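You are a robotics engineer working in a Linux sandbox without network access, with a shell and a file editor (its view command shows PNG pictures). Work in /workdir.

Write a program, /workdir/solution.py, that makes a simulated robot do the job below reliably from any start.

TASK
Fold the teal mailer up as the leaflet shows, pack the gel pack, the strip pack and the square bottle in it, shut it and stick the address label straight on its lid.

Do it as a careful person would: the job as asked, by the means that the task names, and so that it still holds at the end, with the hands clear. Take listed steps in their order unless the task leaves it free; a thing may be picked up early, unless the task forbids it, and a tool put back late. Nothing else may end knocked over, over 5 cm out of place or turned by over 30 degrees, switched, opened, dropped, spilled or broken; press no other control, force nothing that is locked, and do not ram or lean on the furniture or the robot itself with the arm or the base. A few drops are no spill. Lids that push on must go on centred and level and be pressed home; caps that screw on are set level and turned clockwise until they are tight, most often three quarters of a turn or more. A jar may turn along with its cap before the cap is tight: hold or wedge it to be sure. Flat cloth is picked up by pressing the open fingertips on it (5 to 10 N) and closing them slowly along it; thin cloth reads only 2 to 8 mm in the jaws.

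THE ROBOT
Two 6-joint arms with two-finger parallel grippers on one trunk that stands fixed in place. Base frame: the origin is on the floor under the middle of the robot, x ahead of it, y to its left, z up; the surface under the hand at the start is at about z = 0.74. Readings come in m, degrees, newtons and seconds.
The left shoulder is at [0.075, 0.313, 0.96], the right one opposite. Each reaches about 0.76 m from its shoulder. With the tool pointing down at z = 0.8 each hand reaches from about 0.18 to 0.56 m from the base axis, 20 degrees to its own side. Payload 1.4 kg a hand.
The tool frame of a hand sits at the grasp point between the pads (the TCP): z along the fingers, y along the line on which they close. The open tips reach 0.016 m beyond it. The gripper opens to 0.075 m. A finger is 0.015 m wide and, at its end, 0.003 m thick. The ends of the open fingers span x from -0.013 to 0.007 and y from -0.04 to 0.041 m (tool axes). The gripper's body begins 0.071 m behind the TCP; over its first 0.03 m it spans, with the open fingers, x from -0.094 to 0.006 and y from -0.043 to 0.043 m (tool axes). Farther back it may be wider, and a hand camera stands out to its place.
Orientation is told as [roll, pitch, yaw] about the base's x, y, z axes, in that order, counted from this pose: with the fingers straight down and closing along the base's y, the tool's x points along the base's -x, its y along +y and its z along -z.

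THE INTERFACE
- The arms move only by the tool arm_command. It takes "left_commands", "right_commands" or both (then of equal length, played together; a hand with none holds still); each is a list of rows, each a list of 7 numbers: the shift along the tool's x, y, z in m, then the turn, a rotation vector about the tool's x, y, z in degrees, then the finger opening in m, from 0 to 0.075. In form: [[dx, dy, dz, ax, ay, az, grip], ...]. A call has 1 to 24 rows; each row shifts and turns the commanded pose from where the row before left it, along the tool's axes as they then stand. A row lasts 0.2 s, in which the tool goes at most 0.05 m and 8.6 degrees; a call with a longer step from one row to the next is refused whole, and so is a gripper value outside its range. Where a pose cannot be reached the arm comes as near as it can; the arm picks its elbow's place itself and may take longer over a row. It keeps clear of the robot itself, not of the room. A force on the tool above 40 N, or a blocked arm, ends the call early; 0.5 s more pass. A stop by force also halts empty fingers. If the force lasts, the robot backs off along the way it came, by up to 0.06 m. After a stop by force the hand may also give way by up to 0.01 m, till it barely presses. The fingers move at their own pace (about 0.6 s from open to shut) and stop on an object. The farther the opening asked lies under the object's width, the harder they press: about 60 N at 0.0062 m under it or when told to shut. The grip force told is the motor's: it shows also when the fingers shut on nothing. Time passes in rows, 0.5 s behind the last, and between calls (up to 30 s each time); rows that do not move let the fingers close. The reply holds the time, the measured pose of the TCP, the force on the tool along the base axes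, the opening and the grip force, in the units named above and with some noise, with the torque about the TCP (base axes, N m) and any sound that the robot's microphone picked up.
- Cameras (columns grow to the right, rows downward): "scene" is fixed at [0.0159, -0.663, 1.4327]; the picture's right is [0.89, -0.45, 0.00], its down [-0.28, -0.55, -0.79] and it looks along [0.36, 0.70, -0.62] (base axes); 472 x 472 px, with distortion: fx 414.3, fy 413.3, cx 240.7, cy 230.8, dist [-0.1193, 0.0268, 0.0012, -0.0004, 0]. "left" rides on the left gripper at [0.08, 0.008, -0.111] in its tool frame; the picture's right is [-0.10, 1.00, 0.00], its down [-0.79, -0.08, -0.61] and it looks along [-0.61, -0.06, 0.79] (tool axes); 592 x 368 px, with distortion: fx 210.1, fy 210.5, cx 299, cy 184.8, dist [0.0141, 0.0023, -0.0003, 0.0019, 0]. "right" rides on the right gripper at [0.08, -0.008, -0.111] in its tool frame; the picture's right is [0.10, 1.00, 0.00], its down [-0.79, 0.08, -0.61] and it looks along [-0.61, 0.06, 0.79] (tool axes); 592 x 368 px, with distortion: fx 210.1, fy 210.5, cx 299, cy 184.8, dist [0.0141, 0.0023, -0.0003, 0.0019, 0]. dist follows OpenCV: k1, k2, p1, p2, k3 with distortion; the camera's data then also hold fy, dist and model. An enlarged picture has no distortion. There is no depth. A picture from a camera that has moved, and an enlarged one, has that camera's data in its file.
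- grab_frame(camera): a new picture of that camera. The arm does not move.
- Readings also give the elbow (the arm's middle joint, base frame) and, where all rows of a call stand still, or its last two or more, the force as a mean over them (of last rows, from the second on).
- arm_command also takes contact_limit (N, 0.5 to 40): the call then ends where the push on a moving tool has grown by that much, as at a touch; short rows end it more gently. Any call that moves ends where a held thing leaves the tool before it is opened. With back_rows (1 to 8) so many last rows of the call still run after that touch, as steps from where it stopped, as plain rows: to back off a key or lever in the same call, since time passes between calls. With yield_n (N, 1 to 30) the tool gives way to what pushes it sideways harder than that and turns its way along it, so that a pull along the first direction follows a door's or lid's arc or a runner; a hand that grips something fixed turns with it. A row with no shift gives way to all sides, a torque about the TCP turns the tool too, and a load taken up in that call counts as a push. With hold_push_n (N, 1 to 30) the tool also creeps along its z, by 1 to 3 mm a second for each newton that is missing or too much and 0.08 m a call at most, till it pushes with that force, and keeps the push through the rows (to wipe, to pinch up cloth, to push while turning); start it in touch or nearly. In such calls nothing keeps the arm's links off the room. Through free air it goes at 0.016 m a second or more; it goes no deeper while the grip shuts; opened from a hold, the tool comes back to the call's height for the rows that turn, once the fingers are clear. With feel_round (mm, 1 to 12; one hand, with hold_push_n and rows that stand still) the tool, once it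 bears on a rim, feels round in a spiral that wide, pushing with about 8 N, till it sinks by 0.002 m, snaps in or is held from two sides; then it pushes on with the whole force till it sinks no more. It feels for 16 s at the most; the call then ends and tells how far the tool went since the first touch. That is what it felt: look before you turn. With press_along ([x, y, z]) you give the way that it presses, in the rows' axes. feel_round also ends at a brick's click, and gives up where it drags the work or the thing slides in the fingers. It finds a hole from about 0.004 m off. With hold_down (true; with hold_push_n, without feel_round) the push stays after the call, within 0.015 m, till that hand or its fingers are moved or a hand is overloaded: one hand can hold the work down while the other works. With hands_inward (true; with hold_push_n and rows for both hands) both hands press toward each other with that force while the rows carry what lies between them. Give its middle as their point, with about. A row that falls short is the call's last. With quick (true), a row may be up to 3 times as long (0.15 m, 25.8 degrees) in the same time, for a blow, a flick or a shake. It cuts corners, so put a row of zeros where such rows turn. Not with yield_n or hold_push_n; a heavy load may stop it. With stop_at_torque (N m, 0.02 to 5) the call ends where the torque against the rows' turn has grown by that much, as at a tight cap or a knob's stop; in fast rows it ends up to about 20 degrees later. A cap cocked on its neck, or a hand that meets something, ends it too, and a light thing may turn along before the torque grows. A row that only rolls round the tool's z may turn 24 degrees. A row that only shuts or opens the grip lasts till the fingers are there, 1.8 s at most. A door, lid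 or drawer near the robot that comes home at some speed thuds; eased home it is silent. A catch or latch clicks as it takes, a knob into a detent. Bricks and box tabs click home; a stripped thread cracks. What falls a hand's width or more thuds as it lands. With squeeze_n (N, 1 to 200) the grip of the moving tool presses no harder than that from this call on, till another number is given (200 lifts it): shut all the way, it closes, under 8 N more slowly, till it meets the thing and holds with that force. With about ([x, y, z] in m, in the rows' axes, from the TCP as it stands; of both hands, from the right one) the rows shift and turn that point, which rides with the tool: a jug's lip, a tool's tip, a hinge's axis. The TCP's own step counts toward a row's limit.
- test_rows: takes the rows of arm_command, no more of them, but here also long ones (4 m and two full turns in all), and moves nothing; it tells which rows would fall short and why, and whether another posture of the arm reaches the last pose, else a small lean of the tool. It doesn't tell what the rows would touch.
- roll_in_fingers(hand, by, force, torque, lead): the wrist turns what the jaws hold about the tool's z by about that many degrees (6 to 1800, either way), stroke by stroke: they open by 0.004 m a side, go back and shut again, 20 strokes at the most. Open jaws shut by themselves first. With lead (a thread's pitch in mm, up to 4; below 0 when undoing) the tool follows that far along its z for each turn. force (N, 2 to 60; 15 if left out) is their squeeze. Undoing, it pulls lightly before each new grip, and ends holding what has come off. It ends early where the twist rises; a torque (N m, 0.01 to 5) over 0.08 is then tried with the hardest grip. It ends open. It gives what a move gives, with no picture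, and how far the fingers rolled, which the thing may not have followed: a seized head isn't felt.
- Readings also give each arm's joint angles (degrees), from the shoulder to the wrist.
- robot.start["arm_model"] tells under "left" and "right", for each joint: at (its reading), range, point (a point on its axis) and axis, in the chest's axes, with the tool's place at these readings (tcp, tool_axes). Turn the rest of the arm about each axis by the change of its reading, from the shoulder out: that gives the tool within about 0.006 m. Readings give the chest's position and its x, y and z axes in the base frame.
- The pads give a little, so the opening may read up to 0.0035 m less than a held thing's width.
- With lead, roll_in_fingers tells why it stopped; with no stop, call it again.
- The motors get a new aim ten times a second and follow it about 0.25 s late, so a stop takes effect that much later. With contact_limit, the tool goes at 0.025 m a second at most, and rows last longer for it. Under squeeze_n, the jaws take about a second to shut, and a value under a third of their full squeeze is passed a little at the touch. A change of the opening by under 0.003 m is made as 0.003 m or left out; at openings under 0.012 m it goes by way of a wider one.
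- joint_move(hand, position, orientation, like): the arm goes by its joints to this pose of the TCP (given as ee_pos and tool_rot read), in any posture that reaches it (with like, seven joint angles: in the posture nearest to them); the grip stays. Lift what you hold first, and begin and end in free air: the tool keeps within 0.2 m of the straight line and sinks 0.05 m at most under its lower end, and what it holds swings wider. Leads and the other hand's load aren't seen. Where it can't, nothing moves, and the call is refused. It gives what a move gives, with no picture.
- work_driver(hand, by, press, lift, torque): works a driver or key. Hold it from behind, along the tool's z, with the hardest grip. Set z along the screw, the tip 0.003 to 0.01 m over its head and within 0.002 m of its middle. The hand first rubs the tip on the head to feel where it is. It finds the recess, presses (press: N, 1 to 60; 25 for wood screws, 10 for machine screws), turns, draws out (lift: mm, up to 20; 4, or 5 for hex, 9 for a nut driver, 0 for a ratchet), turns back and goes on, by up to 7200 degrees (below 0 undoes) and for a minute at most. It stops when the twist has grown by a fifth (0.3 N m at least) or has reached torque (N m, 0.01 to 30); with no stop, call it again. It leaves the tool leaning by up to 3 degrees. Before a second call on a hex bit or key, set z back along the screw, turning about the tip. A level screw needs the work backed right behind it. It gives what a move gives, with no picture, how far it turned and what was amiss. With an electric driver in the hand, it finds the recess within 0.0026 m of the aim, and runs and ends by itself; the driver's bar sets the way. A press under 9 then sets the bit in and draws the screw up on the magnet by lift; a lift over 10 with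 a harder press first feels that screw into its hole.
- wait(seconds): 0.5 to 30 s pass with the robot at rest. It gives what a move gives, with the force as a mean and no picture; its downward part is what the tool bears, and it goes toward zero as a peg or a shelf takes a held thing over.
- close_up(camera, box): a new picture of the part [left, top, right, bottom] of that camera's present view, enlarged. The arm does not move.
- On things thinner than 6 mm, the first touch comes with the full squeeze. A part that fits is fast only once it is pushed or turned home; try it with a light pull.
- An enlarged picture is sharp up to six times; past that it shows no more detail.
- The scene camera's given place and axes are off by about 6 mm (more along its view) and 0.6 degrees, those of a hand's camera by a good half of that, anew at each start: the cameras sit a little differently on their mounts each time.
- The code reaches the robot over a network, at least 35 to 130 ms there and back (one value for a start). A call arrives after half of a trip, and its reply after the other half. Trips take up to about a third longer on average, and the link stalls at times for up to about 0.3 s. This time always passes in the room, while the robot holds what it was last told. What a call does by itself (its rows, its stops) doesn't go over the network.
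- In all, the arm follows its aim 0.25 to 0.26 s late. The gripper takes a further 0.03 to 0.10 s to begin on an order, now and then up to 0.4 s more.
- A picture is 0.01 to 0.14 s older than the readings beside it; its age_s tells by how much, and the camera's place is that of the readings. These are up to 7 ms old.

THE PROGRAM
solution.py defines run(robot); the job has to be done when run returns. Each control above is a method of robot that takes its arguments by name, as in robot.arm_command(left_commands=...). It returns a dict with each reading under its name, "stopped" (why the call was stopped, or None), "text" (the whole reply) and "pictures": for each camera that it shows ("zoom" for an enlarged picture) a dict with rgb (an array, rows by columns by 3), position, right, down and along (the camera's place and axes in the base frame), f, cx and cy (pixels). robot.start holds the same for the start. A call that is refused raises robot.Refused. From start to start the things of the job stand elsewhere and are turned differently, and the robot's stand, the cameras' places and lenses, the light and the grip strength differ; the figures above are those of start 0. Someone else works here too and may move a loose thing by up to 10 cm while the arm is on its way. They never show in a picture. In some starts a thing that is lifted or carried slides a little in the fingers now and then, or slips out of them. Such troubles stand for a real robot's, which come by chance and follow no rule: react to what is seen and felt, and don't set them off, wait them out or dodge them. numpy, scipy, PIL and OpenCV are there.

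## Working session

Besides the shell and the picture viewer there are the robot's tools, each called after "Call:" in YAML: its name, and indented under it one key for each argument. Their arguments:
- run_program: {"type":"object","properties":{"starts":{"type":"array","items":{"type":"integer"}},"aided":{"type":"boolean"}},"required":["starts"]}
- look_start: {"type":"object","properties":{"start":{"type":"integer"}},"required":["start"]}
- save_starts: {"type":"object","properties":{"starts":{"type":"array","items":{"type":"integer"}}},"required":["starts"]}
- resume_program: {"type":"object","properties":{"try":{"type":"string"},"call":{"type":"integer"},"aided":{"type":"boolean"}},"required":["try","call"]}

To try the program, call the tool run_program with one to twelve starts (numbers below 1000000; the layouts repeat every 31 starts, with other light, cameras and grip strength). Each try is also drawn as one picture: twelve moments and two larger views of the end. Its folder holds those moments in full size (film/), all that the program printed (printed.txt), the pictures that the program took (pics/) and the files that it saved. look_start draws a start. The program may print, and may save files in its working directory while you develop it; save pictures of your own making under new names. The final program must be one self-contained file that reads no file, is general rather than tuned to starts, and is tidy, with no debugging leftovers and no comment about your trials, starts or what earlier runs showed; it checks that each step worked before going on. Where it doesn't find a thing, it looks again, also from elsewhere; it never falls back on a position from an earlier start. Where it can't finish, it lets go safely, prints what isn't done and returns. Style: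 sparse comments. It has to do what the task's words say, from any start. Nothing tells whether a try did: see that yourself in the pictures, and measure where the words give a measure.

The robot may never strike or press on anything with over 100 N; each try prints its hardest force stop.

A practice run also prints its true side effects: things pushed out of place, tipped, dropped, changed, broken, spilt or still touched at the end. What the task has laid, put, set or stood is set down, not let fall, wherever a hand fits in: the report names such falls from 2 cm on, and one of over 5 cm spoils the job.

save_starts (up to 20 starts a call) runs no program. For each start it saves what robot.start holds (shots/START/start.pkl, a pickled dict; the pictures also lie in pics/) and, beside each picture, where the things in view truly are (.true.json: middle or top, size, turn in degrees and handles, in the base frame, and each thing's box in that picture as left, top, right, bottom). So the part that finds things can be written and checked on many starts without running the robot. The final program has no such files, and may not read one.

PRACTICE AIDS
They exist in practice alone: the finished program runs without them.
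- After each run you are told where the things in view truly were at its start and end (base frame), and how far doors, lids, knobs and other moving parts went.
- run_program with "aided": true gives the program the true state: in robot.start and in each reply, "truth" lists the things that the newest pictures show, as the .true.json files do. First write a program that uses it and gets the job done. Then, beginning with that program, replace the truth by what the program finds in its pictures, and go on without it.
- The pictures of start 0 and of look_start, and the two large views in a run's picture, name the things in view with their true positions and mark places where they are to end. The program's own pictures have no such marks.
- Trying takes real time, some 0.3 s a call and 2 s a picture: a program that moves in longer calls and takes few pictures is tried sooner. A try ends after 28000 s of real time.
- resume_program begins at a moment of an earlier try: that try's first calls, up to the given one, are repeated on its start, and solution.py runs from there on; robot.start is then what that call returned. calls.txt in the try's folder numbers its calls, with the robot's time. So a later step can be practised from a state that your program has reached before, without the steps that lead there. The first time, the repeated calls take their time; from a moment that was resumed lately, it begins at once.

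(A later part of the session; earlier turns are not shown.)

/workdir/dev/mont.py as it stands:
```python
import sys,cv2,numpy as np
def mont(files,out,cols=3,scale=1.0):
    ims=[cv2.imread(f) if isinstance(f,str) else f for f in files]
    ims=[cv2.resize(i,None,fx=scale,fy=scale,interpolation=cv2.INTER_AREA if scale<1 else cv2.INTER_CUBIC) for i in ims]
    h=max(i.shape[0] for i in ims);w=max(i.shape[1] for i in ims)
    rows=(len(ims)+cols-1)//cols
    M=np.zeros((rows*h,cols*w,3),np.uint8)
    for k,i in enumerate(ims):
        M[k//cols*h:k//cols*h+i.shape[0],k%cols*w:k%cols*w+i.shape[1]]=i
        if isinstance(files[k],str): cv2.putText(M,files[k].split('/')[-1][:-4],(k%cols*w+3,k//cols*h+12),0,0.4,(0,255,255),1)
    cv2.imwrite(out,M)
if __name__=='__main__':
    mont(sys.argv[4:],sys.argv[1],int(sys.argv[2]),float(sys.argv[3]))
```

Call:
run_program:
  starts: [11,14,7,2,3]
  aided: true

```text
start 11: the program ran to its end; ended at 88 s after 73 calls; force stops 1, the hardest at 40 N; side effects: none; picture: runs/077_start11/film.png
truly, at the start (base frame, m): teal mailer middle [0.402, 0.042, 0.741], turned -83.0 degrees; gel pack middle [0.583, 0.184, 0.751], turned 113.0 degrees; teal mailer inside top [0.406, 0.043, 0.743], turned -83.0 degrees; strip pack middle [0.535, 0.328, 0.748], turned -71.0 degrees; square bottle middle [0.415, 0.261, 0.758], turned 93.0 degrees; address label middle [0.413, -0.413, 0.815], turned -115.0 degrees; teal mailer right front ear middle [0.336, -0.086, 0.741], turned to -0.0 degrees (shut 90.0, open 0.0); teal mailer front wall middle [0.32, 0.032, 0.741], turned to -0.0 degrees (shut 90.0, open 0.0); teal mailer right outer wall middle [0.418, -0.084, 0.741], turned to -0.0 degrees (shut 90.0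, open 0.0); teal mailer right wall top middle [0.423, -0.116, 0.741], turned to 0.0 degrees (shut 90.0, open 0.0); teal mailer right inner wall middle [0.427, -0.148, 0.741], turned to 0.0 degrees (shut 90.0, open 0.0); teal mailer left front ear middle [0.306, 0.149, 0.741], turned to -0.0 degrees (shut 90.0, open 0.0); teal mailer right back ear middle [0.498, -0.065, 0.741], turned to 0.0 degrees (shut 90.0, open 0.0); teal mailer back wall middle [0.485, 0.053, 0.741], turned to -0.0 degrees (shut 90.0, open 0.0); teal mailer left outer wall middle [0.386, 0.169, 0.741], turned to -0.0 degrees (shut 90.0, open 0.0); manifold lid middle [0.393, 0.724, 0.765], turned -90.0 degrees
truly, at the end (base frame, m): teal mailer middle [0.429, 0.043, 0.741], turned -82.0 degrees; gel pack middle [0.598, 0.186, 0.751], turned 114.0 degrees; teal mailer inside top [0.433, 0.044, 0.743], turned -82.0 degrees; strip pack middle [0.535, 0.328, 0.748], turned -71.0 degrees; square bottle middle [0.433, 0.263, 0.758], turned 91.0 degrees; address label middle [0.413, -0.413, 0.815], turned -115.0 degrees; teal mailer front wall middle [0.349, 0.032, 0.752], turned to 22.2 degrees (shut 90.0, open 0.0); teal mailer left front ear middle [0.334, 0.15, 0.752], turned to 0.0 degrees (shut 90.0, open 0.0); teal mailer left outer wall middle [0.411, 0.17, 0.742], turned to 0.5 degrees (shut 90.0, open 0.0); teal mailer left wall top middle [0.407, 0.202, 0.742], turned to -0.5 degrees (shut 90.0, open 0.0); teal mailer right front ear middle [0.367, -0.085, 0.752], turned to 0.0 degrees (shut 90.0, open 0.0); teal mailer left inner wall middle [0.403, 0.233, 0.742], turned to -0.4 degrees (shut 90.0, open 0.0); teal mailer back wall middle [0.511, 0.055, 0.742], turned to 0.0 degrees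 (shut 90.0, open 0.0); teal mailer left back ear middle [0.493, 0.172, 0.742], turned to 0.1 degrees (shut 90.0, open 0.0); teal mailer right outer wall middle [0.447, -0.083, 0.742], turned to 0.5 degrees (shut 90.0, open 0.0); teal mailer right wall top middle [0.451, -0.115, 0.742], turned to -0.0 degrees (shut 90.0, open 0.0)
truly, parts that move: teal mailer right front ear turns from 90 (shut) to 0 (open) degrees: -0 at the start, -0 to -0 on the way, 0 at the end; teal mailer front wall turns from 90 (shut) to 0 (open) degrees: -0 at the start, -0 to 50.6 on the way, 22.2 at the end; teal mailer right outer wall turns from 90 (shut) to 0 (open) degrees: -0 at the start, -0 to 0.5 on the way, 0.5 at the end; teal mailer right wall top turns from 90 (shut) to 0 (open) degrees: 0 at the start, 0 to 0 on the way, -0 at the end; teal mailer right inner wall turns from 90 (shut) to 0 (open) degrees: 0 at the start, 0 to 0 on the way, 0 at the end; teal mailer left front ear turns from 90 (shut) to 0 (open) degrees: -0 at the start, -0 to -0 on the way, 0 at the end; teal mailer right back ear turns from 90 (shut) to 0 (open) degrees: 0 at the start, 0 to 0 on the way, 0 at the end; teal mailer back wall turns from 90 (shut) to 0 (open) degrees: -0 at the start, -0 to -0 on the way, 0 at the end

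start 14: the program ran to its end; ended at 89 s after 74 calls; force stops 0; side effects: none; picture: runs/077_start14/film.png
truly, at the start (base frame, m): teal mailer middle [0.434, -0.061, 0.741], turned -91.0 degrees; gel pack middle [0.461, 0.218, 0.748], turned -11.0 degrees; teal mailer inside top [0.438, -0.061, 0.743], turned -91.0 degrees; strip pack middle [0.7, 0.185, 0.748], turned -162.0 degrees; square bottle middle [0.574, 0.184, 0.755], turned 133.0 degrees; address label middle [0.658, -0.382, 0.815], turned -76.0 degrees; teal mailer right front ear middle [0.35, -0.178, 0.741], turned to -0.0 degrees (shut 90.0, open 0.0); teal mailer front wall middle [0.351, -0.059, 0.741], turned to -0.0 degrees (shut 90.0, open 0.0); teal mailer left front ear middle [0.354, 0.06, 0.741], turned to -0.0 degrees (shut 90.0, open 0.0); teal mailer right outer wall middle [0.431, -0.188, 0.741], turned to -0.0 degrees (shut 90.0, open 0.0); teal mailer right wall top middle [0.431, -0.22, 0.741], turned to 0.0 degrees (shut 90.0, open 0.0); teal mailer left inner wall middle [0.437, 0.131, 0.741], turned to 0.0 degrees (shut 90.0, open 0.0); teal mailer left wall top middle [0.437, 0.099, 0.741], turned to 0.0 degrees (shut 90.0, open 0.0); teal mailer right inner wall middle [0.43, -0.252, 0.741], turned to 0.0 degrees (shut 90.0, open 0.0); teal mailer left outer wall middle [0.436, 0.067, 0.741], turned to -0.0 degrees (shut 90.0, open 0.0); teal mailer right back ear middle [0.513, -0.181, 0.741], turned to 0.0 degrees (shut 90.0, open 0.0)
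truly, at the end (base frame, m): teal mailer middle [0.46, -0.058, 0.742], turned -89.0 degrees; gel pack middle [0.461, 0.218, 0.748], turned -11.0 degrees; teal mailer inside top [0.464, -0.058, 0.743], turned -89.0 degrees; strip pack middle [0.7, 0.185, 0.748], turned -162.0 degrees; square bottle middle [0.574, 0.184, 0.755], turned 133.0 degrees; address label middle [0.658, -0.382, 0.815], turned -76.0 degrees; teal mailer front wall middle [0.38, -0.059, 0.753], turned to 23.8 degrees (shut 90.0, open 0.0); teal mailer right front ear middle [0.382, -0.177, 0.753], turned to 0.0 degrees (shut 90.0, open 0.0); teal mailer right outer wall middle [0.461, -0.186, 0.742], turned to 0.3 degrees (shut 90.0, open 0.0); teal mailer right wall top middle [0.461, -0.218, 0.742], turned to -0.0 degrees (shut 90.0, open 0.0); teal mailer left front ear middle [0.38, 0.06, 0.753], turned to 0.0 degrees (shut 90.0, open 0.0); teal mailer right inner wall middle [0.462, -0.25, 0.742], turned to -0.0 degrees (shut 90.0, open 0.0); teal mailer back wall middle [0.543, -0.057, 0.742], turned to 0.0 degrees (shut 90.0, open 0.0); teal mailer right back ear middle [0.543, -0.176, 0.742], turned to 0.1 degrees (shut 90.0, open 0.0); teal mailer left outer wall middle [0.459, 0.069, 0.742], turned to 0.1 degrees (shut 90.0, open 0.0); teal mailer left wall top middle [0.459, 0.102, 0.742], turned to -0.0 degrees (shut 90.0, open 0.0)
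truly, parts that move: teal mailer right front ear turns from 90 (shut) to 0 (open) degrees: -0 at the start, -0 to -0 on the way, 0 at the end; teal mailer front wall turns from 90 (shut) to 0 (open) degrees: -0 at the start, -0 to 51.8 on the way, 23.8 at the end; teal mailer left front ear turns from 90 (shut) to 0 (open) degrees: -0 at the start, -0 to -0 on the way, 0 at the end; teal mailer right outer wall turns from 90 (shut) to 0 (open) degrees: -0 at the start, -0 to 0.3 on the way, 0.3 at the end; teal mailer right wall top turns from 90 (shut) to 0 (open) degrees: 0 at the start, 0 to 0 on the way, -0 at the end; teal mailer left inner wall turns from 90 (shut) to 0 (open) degrees: 0 at the start, 0 to 0 on the way, 0 at the end; teal mailer left wall top turns from 90 (shut) to 0 (open) degrees: 0 at the start, 0 to 0 on the way, -0 at the end; teal mailer right inner wall turns from 90 (shut) to 0 (open) degrees: 0 at the start, 0 to 0 on the way, -0 at the end

start 7: the program ran to its end; ended at 85 s after 72 calls; force stops 0; side effects: none; picture: runs/077_start7/film.png
truly, at the start (base frame, m): teal mailer middle [0.366, -0.105, 0.742], turned -28.0 degrees; gel pack middle [0.497, 0.347, 0.748], turned 65.0 degrees; teal mailer inside top [0.368, -0.102, 0.743], turned -28.0 degrees; strip pack middle [0.275, 0.154, 0.748], turned 10.0 degrees; square bottle middle [0.325, 0.263, 0.755], turned 125.0 degrees; address label middle [0.476, -0.406, 0.815], turned -72.0 degrees; teal mailer front wall middle [0.328, -0.178, 0.742], turned to -0.0 degrees (shut 90.0, open 0.0); teal mailer left outer wall middle [0.254, -0.046, 0.742], turned to -0.1 degrees (shut 90.0, open 0.0); teal mailer left front ear middle [0.223,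 -0.122, 0.742], turned to -0.0 degrees (shut 90.0, open 0.0); teal mailer back wall middle [0.405, -0.032, 0.742], turned to -0.1 degrees (shut 90.0, open 0.0); teal mailer left wall top middle [0.225, -0.03, 0.742], turned to -0.0 degrees (shut 90.0, open 0.0); teal mailer left back ear middle [0.3, 0.022, 0.742], turned to -0.0 degrees (shut 90.0, open 0.0); teal mailer left inner wall middle [0.197, -0.016, 0.741], turned to -0.0 degrees (shut 90.0, open 0.0); teal mailer right outer wall middle [0.479, -0.165, 0.742], turned to -0.0 degrees (shut 90.0, open 0.0); teal mailer right front ear middle [0.433, -0.233, 0.742], turned to -0.0 degrees (shut 90.0, open 0.0); teal mailer lid middle [0.444, 0.04, 0.742], turned to -0.0 degrees (shut 90.0, open 0.0)
truly, at the end (base frame, m): teal mailer middle [0.37, -0.099, 0.742], turned -27.0 degrees; gel pack middle [0.497, 0.347, 0.748], turned 65.0 degrees; teal mailer inside top [0.372, -0.096, 0.743], turned -27.0 degrees; strip pack middle [0.275, 0.154, 0.748], turned 10.0 degrees; square bottle middle [0.325, 0.263, 0.755], turned 125.0 degrees; address label middle [0.476, -0.406, 0.815], turned -72.0 degrees; teal mailer front wall middle [0.334, -0.17, 0.754], turned to 25.5 degrees (shut 90.0, open 0.0); teal mailer right front ear middle [0.44, -0.224, 0.753], turned to 0.0 degrees (shut 90.0, open 0.0); teal mailer right outer wall middle [0.484, -0.158, 0.742], turned to 0.0 degrees (shut 90.0, open 0.0); teal mailer right wall top middle [0.512, -0.172, 0.742], turned to -0.0 degrees (shut 90.0, open 0.0); teal mailer left front ear middle [0.229, -0.115, 0.753], turned to 0.0 degrees (shut 90.0, open 0.0); teal mailer right inner wall middle [0.541, -0.187, 0.742], turned to -0.0 degrees (shut 90.0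, open 0.0); teal mailer back wall middle [0.408, -0.025, 0.742], turned to -0.0 degrees (shut 90.0, open 0.0); teal mailer right back ear middle [0.513, -0.081, 0.742], turned to 0.0 degrees (shut 90.0, open 0.0); teal mailer left outer wall middle [0.257, -0.041, 0.742], turned to 0.0 degrees (shut 90.0, open 0.0); teal mailer left wall top middle [0.228, -0.026, 0.742], turned to -0.0 degrees (shut 90.0, open 0.0)
truly, parts that move: teal mailer front wall turns from 90 (shut) to 0 (open) degrees: -0 at the start, -0 to 55 on the way, 25.5 at the end; teal mailer left outer wall turns from 90 (shut) to 0 (open) degrees: -0.1 at the start, -0.1 to -0 on the way, 0 at the end; teal mailer left front ear turns from 90 (shut) to 0 (open) degrees: -0 at the start, -0 to -0 on the way, 0 at the end; teal mailer back wall turns from 90 (shut) to 0 (open) degrees: -0.1 at the start, -0.1 to -0 on the way, -0 at the end; teal mailer left wall top turns from 90 (shut) to 0 (open) degrees: -0 at the start, -0 to -0 on the way, -0 at the end; teal mailer left back ear turns from 90 (shut) to 0 (open) degrees: -0 at the start, -0 to -0 on the way, -0 at the end; teal mailer left inner wall turns from 90 (shut) to 0 (open) degrees: -0 at the start, -0 to -0 on the way, -0 at the end; teal mailer right outer wall turns from 90 (shut) to 0 (open) degrees: -0 at the start, -0 to -0 on the way, 0 at the end

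start 2: the program ran to its end; ended at 117 s after 94 calls; force stops 0; side effects: none; picture: runs/077_start2/film.png
truly, at the start (base frame, m): teal mailer middle [0.463, 0.005, 0.741], turned -92.0 degrees; gel pack middle [0.575, 0.401, 0.748], turned 18.0 degrees; teal mailer inside top [0.467, 0.005, 0.743], turned -92.0 degrees; strip pack middle [0.446, 0.375, 0.748], turned 92.0 degrees; square bottle middle [0.378, 0.274, 0.755], turned 161.0 degrees; address label middle [0.491, -0.381, 0.815], turned -102.0 degrees; teal mailer left front ear middle [0.385, 0.126, 0.741], turned to -0.0 degrees (shut 90.0, open 0.0); teal mailer left inner wall middle [0.469, 0.196, 0.741], turned to 0.0 degrees (shut 90.0, open 0.0); teal mailer left wall top middle [0.468, 0.164, 0.741], turned to 0.0 degrees (shut 90.0, open 0.0); teal mailer left outer wall middle [0.467, 0.132, 0.741], turned to -0.0 degrees (shut 90.0, open 0.0); teal mailer right front ear middle [0.378, -0.112, 0.741], turned to -0.0 degrees (shut 90.0, open 0.0); teal mailer front wall middle [0.381, 0.007, 0.741], turned to 0.0 degrees (shut 90.0, open 0.0); teal mailer left back ear middle [0.548, 0.121, 0.741], turned to 0.0 degrees (shut 90.0, open 0.0); teal mailer right outer wall middle [0.46, -0.123, 0.741], turned to -0.0 degrees (shut 90.0, open 0.0); teal mailer right wall top middle [0.459, -0.155, 0.741], turned to 0.0 degrees (shut 90.0, open 0.0); teal mailer right inner wall middle [0.458, -0.187, 0.741], turned to 0.0 degrees (shut 90.0, open 0.0)
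truly, at the end (base frame, m): teal mailer middle [0.465, 0.006, 0.742], turned -92.0 degrees; gel pack middle [0.575, 0.401, 0.748], turned 18.0 degrees; teal mailer inside top [0.469, 0.006, 0.743], turned -92.0 degrees; strip pack middle [0.446, 0.375, 0.748], turned 92.0 degrees; square bottle middle [0.378, 0.274, 0.755], turned 161.0 degrees; address label middle [0.491, -0.381, 0.815], turned -102.0 degrees; teal mailer left front ear middle [0.388, 0.127, 0.751], turned to 0.0 degrees (shut 90.0, open 0.0); teal mailer front wall middle [0.384, 0.008, 0.751], turned to 19.6 degrees (shut 90.0, open 0.0); teal mailer left outer wall middle [0.468, 0.134, 0.742], turned to 0.3 degrees (shut 90.0, open 0.0); teal mailer left wall top middle [0.469, 0.166, 0.742], turned to -0.0 degrees (shut 90.0, open 0.0); teal mailer left inner wall middle [0.47, 0.198, 0.742], turned to -0.0 degrees (shut 90.0, open 0.0); teal mailer left back ear middle [0.549, 0.123, 0.742], turned to 0.0 degrees (shut 90.0, open 0.0); teal mailer back wall middle [0.548, 0.004, 0.742], turned to -0.0 degrees (shut 90.0, open 0.0); teal mailer right front ear middle [0.381, -0.11, 0.751], turned to 0.0 degrees (shut 90.0, open 0.0); teal mailer right outer wall middle [0.461, -0.121, 0.742], turned to 0.2 degrees (shut 90.0, open 0.0); teal mailer right wall top middle [0.46, -0.153, 0.742], turned to -0.0 degrees (shut 90.0, open 0.0)
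truly, parts that move: teal mailer left front ear turns from 90 (shut) to 0 (open) degrees: -0 at the start, -0 to -0 on the way, 0 at the end; teal mailer left inner wall turns from 90 (shut) to 0 (open) degrees: 0 at the start, 0 to 0 on the way, -0 at the end; teal mailer left wall top turns from 90 (shut) to 0 (open) degrees: 0 at the start, 0 to 0 on the way, -0 at the end; teal mailer left outer wall turns from 90 (shut) to 0 (open) degrees: -0 at the start, -0 to 0.4 on the way, 0.3 at the end; teal mailer right front ear turns from 90 (shut) to 0 (open) degrees: -0 at the start, -0 to -0 on the way, 0 at the end; teal mailer front wall turns from 90 (shut) to 0 (open) degrees: 0 at the start, 0 to 46.2 on the way, 19.6 at the end; teal mailer left back ear turns from 90 (shut) to 0 (open) degrees: 0 at the start, 0 to 0 on the way, 0 at the end; teal mailer right outer wall turns from 90 (shut) to 0 (open) degrees: -0 at the start, -0 to 0.2 on the way, 0.2 at the end

start 3: the program ran to its end; ended at 121 s after 108 calls; force stops 2, the hardest at 40 N; side effects: none; picture: runs/077_start3/film.png
truly, at the start (base frame, m): teal mailer middle [0.478, -0.064, 0.742], turned 23.0 degrees; gel pack middle [0.409, 0.28, 0.748], turned -32.0 degrees; teal mailer inside top [0.476, -0.061, 0.743], turned 23.0 degrees; strip pack middle [0.644, 0.337, 0.748], turned -155.0 degrees; square bottle middle [0.593, 0.223, 0.755], turned -140.0 degrees; address label middle [0.584, -0.293, 0.815], turned -78.0 degrees; teal mailer tuck flap middle [0.384, 0.159, 0.741], turned to 0.0 degrees (shut 90.0, open 0.0); teal mailer left lid wing middle [0.314, 0.046, 0.742], turned to -0.0 degrees (shut 90.0, open 0.0); teal mailer lid middle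 [0.414, 0.087, 0.742], turned to 0.0 degrees (shut 90.0, open 0.0); teal mailer left back ear middle [0.337, -0.035, 0.742], turned to -0.0 degrees (shut 90.0, open 0.0); teal mailer left front ear middle [0.4, -0.186, 0.742], turned to -0.0 degrees (shut 90.0, open 0.0); teal mailer right lid wing middle [0.514, 0.13, 0.742], turned to -0.0 degrees (shut 90.0, open 0.0); teal mailer back wall middle [0.446, 0.012, 0.742], turned to -0.0 degrees (shut 90.0, open 0.0); teal mailer left inner wall middle [0.301, -0.139, 0.742], turned to -0.0 degrees (shut 90.0, open 0.0); teal mailer left wall top middle [0.331, -0.126, 0.742], turned to -0.0 degrees (shut 90.0, open 0.0); teal mailer left outer wall middle [0.36, -0.114, 0.742], turned to -0.0 degrees (shut 90.0, open 0.0)
truly, at the end (base frame, m): teal mailer middle [0.465, -0.021, 0.742], turned 20.0 degrees; gel pack middle [0.407, 0.292, 0.748], turned -23.0 degrees; teal mailer inside top [0.464, -0.018, 0.743], turned 20.0 degrees; strip pack middle [0.644, 0.337, 0.748], turned -155.0 degrees; square bottle middle [0.593, 0.223, 0.755], turned -140.0 degrees; address label middle [0.584, -0.293, 0.815], turned -78.0 degrees; teal mailer front wall middle [0.493, -0.097, 0.753], turned to 23.9 degrees (shut 90.0, open 0.0); teal mailer left front ear middle [0.382, -0.137, 0.753], turned to -0.0 degrees (shut 90.0, open 0.0); teal mailer left outer wall middle [0.346, -0.066, 0.742], turned to 0.1 degrees (shut 90.0, open 0.0); teal mailer left wall top middle [0.315, -0.077, 0.742], turned to -0.1 degrees (shut 90.0, open 0.0); teal mailer right front ear middle [0.604, -0.054, 0.753], turned to 0.0 degrees (shut 90.0, open 0.0); teal mailer left inner wall middle [0.286, -0.088, 0.742], turned to -0.0 degrees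 (shut 90.0, open 0.0); teal mailer back wall middle [0.436, 0.057, 0.742], turned to 0.0 degrees (shut 90.0, open 0.0); teal mailer left back ear middle [0.326, 0.014, 0.742], turned to 0.1 degrees (shut 90.0, open 0.0); teal mailer right outer wall middle [0.585, 0.023, 0.742], turned to 0.5 degrees (shut 90.0, open 0.0); teal mailer right wall top middle [0.615, 0.034, 0.742], turned to -0.0 degrees (shut 90.0, open 0.0)
truly, parts that move: teal mailer tuck flap turns from 90 (shut) to 0 (open) degrees: 0 at the start, 0 to 0 on the way, 0 at the end; teal mailer left lid wing turns from 90 (shut) to 0 (open) degrees: -0 at the start, -0 to -0 on the way, -0 at the end; teal mailer lid turns from 90 (shut) to 0 (open) degrees: 0 at the start, 0 to 0 on the way, 0 at the end; teal mailer left back ear turns from 90 (shut) to 0 (open) degrees: -0 at the start, -0 to 0.1 on the way, 0.1 at the end; teal mailer left front ear turns from 90 (shut) to 0 (open) degrees: -0 at the start, -0 to -0 on the way, -0 at the end; teal mailer right lid wing turns from 90 (shut) to 0 (open) degrees: -0 at the start, -0 to -0 on the way, -0 at the end; teal mailer back wall turns from 90 (shut) to 0 (open) degrees: -0 at the start, -0 to 0.1 on the way, 0 at the end; teal mailer left inner wall turns from 90 (shut) to 0 (open) degrees: -0 at the start, -0 to -0 on the way, -0 at the end
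```

```bash
cd /workdir; cat src/a_geom.py src/b_arm.py; cat dev/logs.sh dev/show.sh
```

```text
"""Folds the teal mailer, packs it, shuts it and labels it. Lengths in mm, angles in degrees."""
import itertools
import re

import cv2
import numpy as np
from scipy.optimize import least_squares
from scipy.spatial import ConvexHull, cKDTree
from scipy.spatial.transform import Rotation

X, Y, Z = np.eye(3)
DOWN = np.diag([-1.0, 1.0, -1.0])
TABLE = 740.0
SIGNS = {count: list(itertools.product((1, -1), repeat=count)) for count in (1, 2, 3)}


class Failure(Exception):
    pass


class NoRoom(Failure):
    pass


# ---------------------------------------------------------------- geometry

def vec(*a):
    return np.array(a, float)


def unit(v):
    v = np.asarray(v, float)
    return v / np.maximum(np.linalg.norm(v, axis=-1, keepdims=True), 1e-12)


def sin(a):
    return np.sin(np.radians(a))


def cos(a):
    return np.cos(np.radians(a))


def bearing(v):
    return float(np.degrees(np.arctan2(v[1], v[0])))


def wrap(a, period=360.0):
    return (a + period / 2) % period - period / 2


def turn(rotvec):
    return cv2.Rodrigues(np.radians(np.asarray(rotvec, float)))[0]


def rotvec(R):
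    return Rotation.from_matrix(R[:3, :3]).as_rotvec(degrees=True)


def pose(p=(0, 0, 0), R=None):
    T = np.eye(4)
    T[:3, 3] = p
    if R is not None:
        T[:3, :3] = R[:3, :3]
    return T


def inv(T):
    return pose(-T[:3, :3].T @ T[:3, 3], T[:3, :3].T)


def apply(T, points):
    return np.asarray(points, float) @ T[:3, :3].T + T[:3, 3]


def about(point, rv):
    R = turn(rv)
    return pose(point - R @ point, R)


def flat(x, y, yaw, z=TABLE):
    return pose((x, y, z), turn(Z * yaw))


def shifted(T, d):
    return pose(T[:3, 3] + d, T)


def blend(A, B, t):
    return pose(A[:3, 3] + t * (B[:3, 3] - A[:3, 3]), A[:3, :3] @ turn(t * rotvec(inv(A) @ B)))


# ---------------------------------------------------------------- arms

WRIST = vec(-44.0, 0, -166.3)
TIP = vec(0, 0, 16.0)
UPPER, FORE, FORE_RISE, DROP = 264.0, np.hypot(245, 60), bearing((245, 60)), 74.0
LOW = vec(-140, -88, 20, -88, -88, -118)
HIGH = vec(140, 118, 175, 88, 88, 118)
STIFFNESS = vec(80, 80, 80, 10, 11, 10) * np.radians(1000)
FRICTION = vec(0.24, 0.54, 0.45, 0.31, 0.37, 0.33)
SIDE = {'left': 1, 'right': -1}


def forward(side, q):
    """Pose of the fingertips for joint angles q."""
    pitch, rise = q[1] + q[2] + q[3] - 180, 90 + FORE_RISE - q[1] - q[2]
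    r = 20 + UPPER * sin(q[1]) + FORE * cos(rise) - DROP * sin(pitch)
    z = 960 + UPPER * cos(q[1]) + FORE * sin(rise) - DROP * cos(pitch)
    R = turn(Z * q[0]) @ turn(Y * pitch) @ turn(X * q[4]) @ turn(Z * q[5]) @ DOWN
    return pose(vec(60 + r * cos(q[0]), 300 * side + r * sin(q[0]), z) + R @ (TIP - WRIST), R)


def inverse(side, T):
    """Joint angles for a fingertip pose, and the room left to the nearest limit."""
    w = apply(T, WRIST - TIP) - (60, 300 * side, 960)
    swing = bearing(w)
    R = turn(-Z * swing) @ T[:3, :3] @ DOWN
    pitch = bearing((R[2, 2], R[0, 2]))
    lean = -np.degrees(np.arcsin(np.clip(R[1, 2], -1, 1)))
    r, z = np.hypot(w[0], w[1]) - 20 + DROP * sin(pitch), w[2] + DROP * cos(pitch)
    d = np.hypot(r, z)
    up = bearing((r, z)) + np.degrees(np.arccos(min(1, (UPPER ** 2 + d * d - FORE ** 2) / (2 * UPPER * d))))
    rise = bearing((r - UPPER * cos(up), z - UPPER * sin(up)))
    q = vec(swing, 90 - up, FORE_RISE + up - rise, pitch + 90 - FORE_RISE + rise, lean, bearing((R[1, 1], R[1, 0])))
    return q, min((q - LOW).min(), (HIGH - q).min()) + min(0, UPPER + FORE - d)


def levers(side, q):
    """The torque on each joint for a unit push of the fingertips along x, y and z."""
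    return np.array([forward(side, q + d)[:3, 3] - forward(side, q)[:3, 3] for d in np.eye(6) / 100]) * np.degrees(100)


def axes(side, q):
    return np.array([rotvec(forward(side, q + d) @ inv(forward(side, q))) for d in np.eye(6) / 100]) * 100


def bent(side, T, push):
    """The pose to command so that the fingertips push like this at T."""
    q = inverse(side, T)[0]
    return forward(side, q + levers(side, q) @ push / STIFFNESS)


class Aim:
    """A waypoint: the fingertips' pose, opening and push, the folds that have changed by then, and what may be touched."""

    def __init__(self, T, grip=None, push=(0, 0, 0), folds=None, touch=(), twist=(0, 0, 0)):
        self.T, self.grip, self.folds, self.touch = T, grip, folds or {}, touch
        self.push, self.twist = np.array(push, float), np.array(twist, float)


class Arm:
    """One arm. Its poses are those of the point between the fingertips."""

    def __init__(self, name, reading):
        self.name, self.side = name, SIDE[name]
        self.bias, self.slack, self.strayed = np.zeros(6), np.zeros(6), False
        self.note(reading)
        self.grip = min(75.0, self.width)
        self.restart(self.read)

    def note(self, reading):
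        R = Rotation.from_euler('xyz', reading[self.name + '_tool_rot'], degrees=True).as_matrix() @ DOWN
        self.read = pose(np.array(reading[self.name + '_ee_pos']) * 1000, R) @ pose(TIP)
        self.width = reading[self.name + '_grip_width'] * 1000

    def restart(self, T):
        self.sent, self.wanted, self.push, self.twist = T, T, np.zeros(3), np.zeros(3)

    def to_true(self, T, bias=None):
        q = inverse(self.side, T)[0]
        return forward(self.side, q + (self.bias if bias is None else bias)) @ inv(forward(self.side, q)) @ T

    def to_read(self, T):
        return self.to_true(T, -self.bias)

    def room(self, T):
        return inverse(self.side, self.to_read(T))[1]

    @property
    def at(self):
        return self.to_true(self.read)

    @property
    def goal(self):
        return self.to_true(self.wanted)

    @property
    def force(self):
        """The push of the fingertips, from how far the soft joints have given."""
        q = inverse(self.side, self.read)[0]
        given = inverse(self.side, self.sent)[0] - q
        A = levers(self.side, q) / (STIFFNESS * FRICTION)[:, None]
        return np.linalg.lstsq(A, given / FRICTION, rcond=None)[0]

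    def stiffness(self, along):
        return 1 / (np.square(levers(self.side, inverse(self.side, self.read)[0]) @ along) / STIFFNESS).sum() / np.radians(1)

    def push_for(self, shift):
        """How much more push it takes to make up for this shift of the fingertips."""
        J = levers(self.side, inverse(self.side, self.read)[0])
        return np.linalg.solve(J.T @ (J / STIFFNESS[:, None]) * np.radians(1), shift)

    def commands(self, stations):
        """Poses to command so that the joints, with their give and friction, pass through these stations."""
        last, out = inverse(self.side, self.read)[0], []
        for T, grip, (push, twist) in stations:
            q, room = inverse(self.side, T)
            if room < -12:
                raise Failure(f'the {self.name} arm cannot reach far enough')
            self.slack, last = np.clip(self.slack + (q - last) / 0.25, -1, 1), q
            give = levers(self.side, q) @ push / STIFFNESS if push.any() else 0
            give = give + (axes(self.side, q) @ twist / STIFFNESS if twist.any() else 0)
            out.append((forward(self.side, np.clip(q + FRICTION * self.slack + give, LOW, HIGH)), grip))
        return out


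def row(A, B, grip):
    step = pose(TIP) @ inv(A) @ B @ pose(-TIP)
    return [*map(float, step[:3, 3] / 1000), *map(float, rotvec(step)), float(np.clip(grip, 0, 75)) / 1000]


def rows_needed(A, B, speed, spin):
    step = row(A, B, 0)
    return max(np.linalg.norm(step[:3]) * 5000 / speed, np.linalg.norm(step[3:6]) * 5 / spin)


class Body:
    """Sends fingertip paths of one or both arms to the robot."""

    def __init__(self, robot):
        self.robot = robot
        self.left, self.right = Arm('left', robot.start), Arm('right', robot.start)
        self.clicks = 0

    def note(self, reply):
        for arm in (self.left, self.right):
            arm.note(reply)
            if reply['stopped']:
                arm.restart(arm.read)
                arm.strayed = True
        self.clicks += ''.join(re.findall('heard:.*', reply['text'])).count('click')
        return reply

    def move(self, paths, speed=150, spin=32, rest=0, **options):
        """paths: arm -> list of poses or aims; the lists are played in step."""
        stations = {arm: [(arm.wanted, arm.grip, np.array([arm.push, arm.twist]))] for arm in paths}
        for k in range(max(map(len, paths.values()))):
            legs, n = {}, 1
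            for arm, path in paths.items():
                A, g, f = stations[arm][-1]
                aim = path[min(k, len(path) - 1)]
                aim = aim if isinstance(aim, Aim) else Aim(aim)
                B = arm.to_read(aim.T)
                n = max(n, rows_needed(A, B, speed, spin), np.linalg.norm(aim.push - f[0]) / 3)
                legs[arm] = A, B, g, g if aim.grip is None else aim.grip, f, np.array([aim.push, aim.twist])
            n = int(np.ceil(n - 1e-6))
            for arm, (A, B, g, h, f, e) in legs.items():
                stations[arm] += [(blend(A, B, t), g + (h - g) * t, f + (e - f) * t) for t in np.arange(1, n + 1) / n]
        tracks = {arm: [(arm.sent, arm.grip)] + arm.commands(s[1:] + s[-1:] * rest) for arm, s in stations.items()}
        rows = {arm: [] for arm in paths}
        for i in range(1, len(next(iter(tracks.values())))):
            n = int(max(rows_needed(t[i - 1][0], t[i][0], 240, 42) for t in tracks.values())) + 1
            for arm, t in tracks.items():
                steps = [blend(t[i - 1][0], t[i][0], j / n) for j in range(n + 1)]
                rows[arm] += [row(A, B, t[i][1]) for A, B in zip(steps, steps[1:])]
        for arm in paths:
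            arm.sent, (arm.wanted, arm.grip, (arm.push, arm.twist)) = tracks[arm][-1][0], stations[arm][-1]
        holders = {other: [Aim(other.goal, other.grip, other.push)] for other in (self.left, self.right)
                   if other not in paths and other.push.any()}
        for i in range(0, len(rows[arm]), 24):
            part = {arm.name + '_commands': r[i:i + 24] for arm, r in rows.items()}
            reply = self.note(self.robot.arm_command(**part, **options))
            if reply['stopped']:
                if holders:
                    self.move(holders)
                break
            for arm in paths:
                short = re.findall(arm.name + r' hand out of reach.*short by ([\d.]+) m', reply['text'])
                arm.strayed |= bool(short)
                if short and float(short[0]) > 0.025:
                    arm.restart(arm.read)
                    raise Failure(f'the {arm.name} hand cannot reach far enough')
        return reply

    def jump(self, arm, T):
        """A move by the joints, which also renews the commanded pose."""
        goal = arm.to_read(T)
        angles = Rotation.from_matrix(goal[:3, :3] @ DOWN).as_euler('xyz', degrees=True)
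        try:
            reply = self.robot.joint_move(hand=arm.name, position=(apply(goal, -TIP) / 1000).tolist(),
                                          orientation=angles.tolist())
        except self.robot.Refused:
            return False
        arm.restart(goal)
        arm.strayed = False
        return not self.note(reply)['stopped']


#!/bin/bash
# usage: logs.sh [grep -v pattern]; logs of the newest run
cd /workdir; n=$(ls runs | sort | tail -1 | cut -d_ -f1); date +%T
for d in runs/${n}_*; do echo "== $d"; grep -Ev "${1:-\] (calib|fit|blank) }" $d/log.txt | cut -c1-${W:-220}; done
#!/bin/bash
# usage: show.sh [start] [cols] [scale] [glob]
cd /workdir; d=$(ls -d runs/*_start${1:-*} | sort | tail -1); echo $d; date +%T; sed -E 's/ (fe|be|o|t|i)[LR]=(79|8[0-9]|9[0-9]|10[01])//g; s/ +/ /g' $d/log.txt | cut -c1-${W:-260}
rm -f pics/m.png; ls $d/${4:-s*}.jpg >/dev/null 2>&1 && python3 dev/mont.py pics/m.png ${2:-5} ${3:-0.65} $d/${4:-s*}.jpg
```

```bash
cd /workdir; W=170 dev/logs.sh
```

```text
02:25:35
== runs/077_start11
[30] edge 318.0 1006.0 err [ 2.8 15.5 -0. ] 0.1 
[30] find gel pack 0.97 at [602.8 185.6   0. ] off [19.8  1.6] 1.0
[30] find strip pack 0.7 at [551.6 329.2   0. ] off [16.6  1.2] 1.0
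[30] find square bottle 0.93 at [429.9 262.7   0. ] off [14.9  1.7] 3.0
[30] find address label 0.7 at [ 423.6 -417.8   75. ] off [10.6 -4.8] -1.0
[30] SAVED cal
[30] plan prying [-1.  1. -1. 45.  0. 28.] [10. 34. 85. 50. 50. 50.] 0.0 
[33] look 0.84 err [ 1.6 14.1 -0. ] 0.2 
[35] level (25, 11, 6, 0.9) 9.93 F[ -1.1   2.1 -14.7] M[-16. -29.  -3.]cNm ft[67. -4. -0.] dR[-0.2 -0.3 -0.1] dp[0.9 1.8 1.6] w74.3
[36] loaded F[ -2.2   4.2 -24.1] M[-43. -60. -10.]cNm ft[100.  -7.  -3.] dR[0. 0. 0.] dp[0.  0.1 0.5] w74.1
[37] squeezed F[ -2.3   4.2 -23.9] M[-45. -61. -10.]cNm ft[94. -3. -0.] dR[-0.2  0.1  0. ] dp[-0.2 -0.3  0.5] w73.3 12.2
[39] pry 3 73.2 6
[41] pry 8 73.0 11
[43] pry 14 72.2 19
[45] pry 20 71.2 27
[47] pry 28.0 69.7 37
[48]    ! arm_command stopped in row 2 (left hand): the force on the tool passed its limit a []
[51] look 0.83 err [ 2.  13.9 -0. ] -0.3 front=14(-1)
[51] plan prying [-1.  1. -1. 45.  0. 28.] [  6.  34. 101.  50.  50.  50.] 0.0 
[55] look 0.81 err [ 2.  13.9 -0. ] -0.3 front=14(-1)
[57] level (25, 11, 6, 0.9) 2.6 F[ -2.2   3.3 -13.3] M[-59. -60.  -3.]cNm ft[78. -1. -3.] dR[-1.3 -0.8 -0.1] dp[1.3 1.3 2.5] w74.7
[58] loaded F[ -2.8   5.1 -24.1] M[-63. -74. -10.]cNm ft[ 95. -11.  -4.] dR[-0.3 -0.4  0.1] dp[0.2 0.6 0.5] w74.7
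[59] squeezed F[ -2.8   5.  -23.7] M[-64. -74. -10.]cNm ft[100.  -7.  -5.] dR[-0.4 -0.2  0.1] dp[0.1 0.6 0.6] w74.1 12.6
[61] pry 3 73.0 17
[63] pry 8 72.0 25
[65] pry 14 70.9 32
[67] pry 20 69.5 40
[69] pry 28.0 67.3 51
[73] look 0.8 err [ 1.8 13.4 -0. ] -0.2 front=22(-1)
[73] real 122.21 cpu 7.09
== runs/077_start14
[32] edge 346.0 650.0 err [ 4.1 -8.6 -0. ] -0.7 
[32] find gel pack 0.99 at [456.7 221.6   0. ] off [-4.3  3.6] 0.6
[32] find strip pack 0.56 at [691.1 186.7   0. ] off [-8.9  1.7] 2.0
[32] find square bottle 0.94 at [569.9 185.4   0. ] off [-4.1  1.4] 6.0
[32] find address label 0.99 at [ 643.3 -391.4   75. ] off [-14.7  -9.4] -0.0
[32] SAVED cal
[32] plan prying [ 1. -1.  1. 45.  0. 28.] [15. 34. 97. 50. 50. 50.] 0.0 
[35] look 0.79 err [ 4.4 -9.6  0. ] -0.6 
[37] level (25, 11, 6, 0.9) 9.31 F[  1.7   2.3 -14.2] M[-22.  42.   4.]cNm ft[47. -2.  5.] dR[ 0.2  0.8 -0.1] dp[-1.3  3.4  3.1] w74.2
[38] loaded F[  2.5   3.7 -23.5] M[-31.  65.  10.]cNm ft[87. -3.  4.] dR[ 0.1  0.1 -0.1] dp[0.1 0.7 1.7] w74.2
[39] squeezed F[  2.3   3.6 -23.7] M[-30.  63.  12.]cNm ft[73. -2.  5.] dR[-0.2  0.2 -0. ] dp[-0.1 -1.   1.2] w71.3 11.7
[41] pry 3 70.9 6
[43] pry 8 70.6 12
[45] pry 14 70.2 20
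[47] pry 20 69.1 27
[49] pry 28.0 68.0 38
[53] look 0.75 err [ 4.6 -9.8  0. ] -0.7 front=15(-1)
[53] plan prying [ 1. -1.  1. 45.  0. 28.] [ 10.  34. 112.  50.  50.  50.] 0.0 
[56] look 0.77 err [ 4.5 -9.8  0. ] -0.7 front=15(-1)
[58] level (25, 11, 6, 0.9) 9.58 F[  1.4   1.9 -14. ] M[-15.  36.   3.]cNm ft[55. -4.  6.] dR[ 0.3  0.7 -0.2] dp[-1.6  3.9  3.5] w74.9
[59] loaded F[  2.4   3.6 -24. ] M[-26.  62.  12.]cNm ft[85. -4. -0.] dR[ 0.2  0.2 -0. ] dp[0.3 0.5 1.4] w74.5
[60] squeezed F[  2.4   3.5 -24. ] M[-27.  63.  11.]cNm ft[79. -6. -0.] dR[ 0.   0.2 -0.1] dp[ 0.1 -0.   1.2] w73.4 10.4
[62] pry 3 70.9 22
[64] pry 8 70.2 28
[66] pry 14 68.8 36
[68] pry 20 63.4 43
[70] pry 28.0 61.2 52
[74] look 0.76 err [  5.1 -10.    0. ] -1.0 front=24(-1)
[74] real 109.94 cpu 6.96
== runs/077_start2
[30] edge 298.0 602.0 err [ 5.6 -5.6  0. ] -0.4 
[30] find gel pack 0.97 at [577.1 397.5   0. ] off [ 2.1 -3.5] -1.0
[30] find strip pack 0.88 at [445.4 372.    0. ] off [-0.6 -3. ] -1.0
[30] find square bottle 0.98 at [377.  271.5   0. ] off [-1.  -2.5] -5.0
[30] find address label 0.92 at [ 481.3 -390.6   75. ] off [-9.7 -9.6] -1.0
[30] SAVED cal
[30] plan prying [ -1.  -1.  -1.  58. -21.  28.] [  6.  12. 108.  50.  50.  50.] 0.0 
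[34] look 0.81 err [ 4.4 -6.3 -0. ] -0.6 
[36] level (25, 11, 6, 0.9) -15.36 F[  0.2  -0.7 -16.3] M[ 58. -22.  39.]cNm ft[16.  3. -9.] dR[ 0.9 -1.1  0.1] dp[3.9 3.4 2.5] w74.8
[37] loaded F[  0.6   3.4 -24.3] M[-31.   5.  34.]cNm ft[64.  4. -3.] dR[ 0.4 -0.6 -0.4] dp[ 3.4 -0.5  1.8] w74.8
[38] squeezed F[ -0.5   0.8 -23.5] M[ 25. -13.  48.]cNm ft[ 18.   5. -20.] dR[-0.  -0.8 -1.5] dp[ 3.5 -5.5  1.8] w60.9 5.0
[40] pry 3 57.5 5
[42] pry 8 57.5 10
[44] pry 14 57.5 16
[46] pry 20 55.1 22
[48] pry 28.0 54.4 30
[52] look 0.72 err [ 4.3 -6.8 -0. ] -0.5 front=7(-1)
[52] plan prying [ -1.  -1.  -1.  56. -21.  28.] [  6.  12. 110.  50.  50.  50.] 0.0 
[55] look 0.79 err [ 4.5 -6.6 -0. ] -0.5 front=7(-1)
[57] level (25, 11, 6, 0.9) -11.98 F[  0.7   1.  -17.2] M[ 20. -28.   6.]cNm ft[-3. 12. -8.] dR[ 0.7 -1.6 -0.5] dp[6.1 2.1 2.8] w74.8
[58] loaded F[ -0.1   3.5 -24.3] M[-32.  -5.  31.]cNm ft[ 42.   5. -22.] dR[ 0.5 -0.5 -0.3] dp[2.3 0.4 1.7] w74.8
[59] squeezed F[ -0.3   4.  -24.2] M[-44.  -7.   6.]cNm ft[  8.   6. -24.] dR[ 0.2 -0.6 -1.3] dp[ 2.7 -3.   1.5] w62.9 5.8
[61] pry 3 59.8 13
[63] pry 8 59.5 18
[65] pry 14 59.2 25
[67] pry 20 58.8 31
[69] pry 28.0 55.8 38
[73] look 0.72 err [ 4.8 -6.6 -0. ] -0.6 front=16(-0)
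[73] plan prying [ -1.  -1.  -1.  56. -21.  28.] [  6.  13. 111.  50.  50.  50.] 0.0 
[76] look 0.79 err [ 4.9 -6.6 -0. ] -0.6 front=16(-0)
[78] level (25, 11, 6, 0.9) -13.92 F[  1.5   1.6 -16.3] M[ 1. 10.  2.]cNm ft[54.  3. 18.] dR[ 0.8 -1.  -0.3] dp[5.3 3.  2.9] w74.5
[79] loaded F[ -0.1   2.1 -24.5] M[  3. -14.  49.]cNm ft[94.  4.  2.] dR[ 0.6 -0.7 -0.5] dp[ 3.1 -0.3  1.6] w74.1
[80] squeezed F[  0.4   4.9 -24.3] M[-67.   6.  -6.]cNm ft[ 10.  12. -27.] dR[ 0.2 -0.7 -1.4] dp[ 3.8 -2.9  2. ] w61.2 4.9
[82] pry 3 56.1 21
[84] pry 8 56.1 26
[86] pry 14 54.1 32
[88] pry 20 53.7 38
[90] pry 28.01 53.4 46
[94] look 0.71 err [ 4.3 -7.4 -0. ] -0.5 front=20(+0)
[94] real 142.43 cpu 8.43
== runs/077_start3
[30] edge 306.0 686.0 err [3.8 3.2 0. ] 0.3 
[30] find gel pack 1.0 at [410.  285.3   0. ] off [1.  5.3] -0.0
[30] find strip pack 0.74 at [641.2 344.3   0. ] off [-2.8  7.3] 0.0
[30] find square bottle 0.91 at [598.1 224.2   0. ] off [5.1 1.2] -6.0
[30] find address label 0.95 at [ 588.1 -290.2   75. ] off [4.1 2.8] 1.4
[30] SAVED cal
[30] plan prying [ 1.  1. -1. 45.  0. 28.] [ 25.  34. 172.  50.  50.  50.] 0.0 
[33] look 0.49 err [3.5 1.7 0. ] 0.3 
[35] level (25, 11, 6, 0.9) 8.7 F[ -0.2   1.8 -14.5] M[-9. -2.  2.]cNm ft[28.  7.  5.] dR[-0.2 -0.1  0.1] dp[ 1.2 -0.   3.2] w75.0
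[36] loaded F[ -0.2   5.6 -23.9] M[-80.  -0.  -1.]cNm ft[80.  2.  6.] dR[-0.   0.2 -0.1] dp[ 0.5 -1.2  1.4] w74.9
[37] squeezed F[ -0.1   5.5 -24.5] M[-79.  -1.  -1.]cNm ft[78.  0.  2.] dR[ 0.  -0.1 -0.1] dp[ 0.6 -1.3  1.4] w74.5 14.4
[39] pry 3 74.3 6
[41] pry 8 73.9 12
[43] pry 14 73.3 20
[44]    ! arm_command stopped in row 2 (right hand): the force on the tool passed its limit  []
[48] look 0.53 err [ 3.8  1.9 -0. ] 0.5 front=6(-1)
[48] plan prying [ 1.  1. -1. 45.  0. 28.] [ 24.  34. 168.  50.  50.  50.] 0.0 
[52] look 0.5 err [ 3.8  1.8 -0. ] 0.5 front=6(-1)
[54] level (25, 11, 6, 0.9) 5.8 F[ -0.2   1.8 -14.4] M[-11.  -2.  -5.]cNm ft[21.  8.  6.] dR[-0.3  0.  -0.3] dp[ 0.8 -0.1  3.6] w74.6
[55] loaded F[ -0.2   5.6 -24.5] M[-81.  -4.  -1.]cNm ft[74.  8.  0.] dR[-0.  -0.  -0.1] dp[ 0.4 -1.   0.9] w74.6
[56] squeezed F[ -0.2   5.5 -24.4] M[-80.  -4.  -1.]cNm ft[76.  5. -6.] dR[-0.   0.1 -0.1] dp[ 0.3 -1.2  0.8] w74.3 14.1
[58] pry 3 73.9 13
[60] pry 8 73.4 19
[61]    ! arm_command stopped in row 2 (right hand): the force on the tool passed its limit  []
[65] look 0.51 err [ 3.3  1.6 -0. ] 0.1 front=7(-0)
[65] plan prying [ 1.  1. -1. 45.  0. 28.] [ 21.  34. 165.  50.  50.  50.] 0.0 
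[69] look 0.53 err [ 3.3  1.6 -0. ] 0.1 front=7(-0)
[71] level (25, 11, 6, 0.9) 8.11 F[ -0.2   1.8 -14.6] M[-9. -3. -1.]cNm ft[24.  0.  6.] dR[-0.2 -0.2 -0. ] dp[1.1 0.1 3.7] w74.6
[72] loaded F[ -0.2   5.7 -24.9] M[-82.  -8.  -1.]cNm ft[74. 11.  0.] dR[ 0.  -0.3 -0.1] dp[ 0.8 -0.8  0.9] w74.6
[73] squeezed F[ -0.3   5.6 -24.9] M[-81.  -8.  -1.]cNm ft[71.  4. -6.] dR[ 0.  -0.2 -0.1] dp[ 0.6 -1.   0.8] w74.2 14.6
[75] pry 3 73.8 13
[77] pry 8 73.2 20
[79] pry 14 69.7 26
[81] pry 20 64.9 30
[83] pry 28.0 61.4 38
[87] look 0.5 err [ 3.6  1.4 -0. ] 0.2 front=16(-0)
[87] plan prying [ 1.  1. -1. 45.  0. 28.] [ 18.  34. 162.  50.  50.  50.] 0.0 
[90] look 0.54 err [ 3.5  1.4 -0. ] 0.2 front=16(-0)
[92] level (25, 11, 6, 0.9) 7.22 F[  0.    1.6 -15.2] M[-5. -4. -2.]cNm ft[22. -5.  1.] dR[-0.1 -0.7 -0.1] dp[ 2.  -0.2  3.7] w74.9
[93] loaded F[ -0.4   5.7 -24.7] M[-81. -11.  -0.]cNm ft[78. -3. -1.] dR[ 0.  -0.1 -0. ] dp[ 0.5 -0.8  0.8] w74.9
[94] squeezed F[ -0.3   5.6 -25.3] M[-78. -11.   0.]cNm ft[66. -6. -9.] dR[ 0.1 -0.4 -0. ] dp[ 0.3 -0.8  0.8] w74.4 13.3
[96] pry 3 73.7 23
[98] pry 8 70.6 30
[100] pry 14 69.4 37
[102] pry 20 65.0 44
[104] pry 28.0 60.2 53
[108] look 0.49 err [ 3.5  1.1 -0. ] 0.8 front=24(+0)
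[108] real 169.78 cpu 8.09
== runs/077_start7
[30] edge 198.0 502.0 err [-8.4  5.  -0. ] 0.9 
[30] find gel pack 0.98 at [483.7 361.    0. ] off [-13.3  14. ] 0.6
[30] find strip pack 0.87 at [263.  166.2   0. ] off [-12.   12.2] 0.8
[30] find square bottle 0.96 at [312.6 270.9   0. ] off [-12.4   7.9] 5.0
[30] find address label 0.99 at [ 475.7 -396.9   75. ] off [-0.3  9.1] -0.6
[30] SAVED cal
[30] plan prying [ 1.  1.  1. 45.  0. 28.] [19. 34. 95. 50. 50. 50.] 0.0 
[33] look 0.7 err [-7.   4.3 -0. ] 1.1 
[35] level (25, 11, 6, 0.9) 6.86 F[ -0.4   1.1 -14.9] M[11. -9. -1.]cNm ft[23.  4. -3.] dR[ 0.4 -0.   0. ] dp[-0.2  0.8  2.4] w74.8
[36] loaded F[ -1.9   3.6 -24.1] M[-27. -54.  -8.]cNm ft[88.  9.  7.] dR[0.2 0.  0. ] dp[ 0.3 -0.1  0.7] w74.8
[37] squeezed F[ -1.8   3.5 -24.3] M[-26. -53.  -8.]cNm ft[90.  2.  6.] dR[ 0.2 -0.1  0. ] dp[ 0.4 -0.4  0.6] w74.2 13.3
[39] pry 3 74.0 6
[41] pry 8 73.7 13
[43] pry 14 72.9 21
[45] pry 20 72.1 28
[47] pry 28.0 69.9 39
[51] look 0.75 err [-7.8  4.5 -0. ] 0.8 front=16(+0)
[51] plan prying [ 1.  1.  1. 45.  0. 28.] [ 17.  34. 100.  50.  50.  50.] 0.0 
[54] look 0.68 err [-7.9  4.4 -0. ] 0.7 front=16(+0)
[56] level (25, 11, 6, 0.9) 2.52 F[ -0.    0.7 -14.6] M[16. -5.  0.]cNm ft[22. -4. -1.] dR[ 0.4 -0.3  0.1] dp[2.3 1.2 2.3] w74.8
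[57] loaded F[ -2.    3.6 -23.9] M[-30. -55.  -9.]cNm ft[59.  3.  3.] dR[0.1 0.  0. ] dp[ 0.4 -0.2  0.8] w75.1
[58] squeezed F[ -1.9   3.5 -24. ] M[-27. -53.  -9.]cNm ft[66.  7.  4.] dR[0.1 0.  0. ] dp[ 0.5 -0.5  0.7] w73.7 9.3
[60] pry 3 71.3 23
[62] pry 8 70.5 28
[64] pry 14 69.1 37
[66] pry 20 67.2 45
[68] pry 28.0 63.2 55
[72] look 0.75 err [-7.5  3.8 -0. ] 0.8 front=26(+0)
[72] real 112.75 cpu 6.99
```

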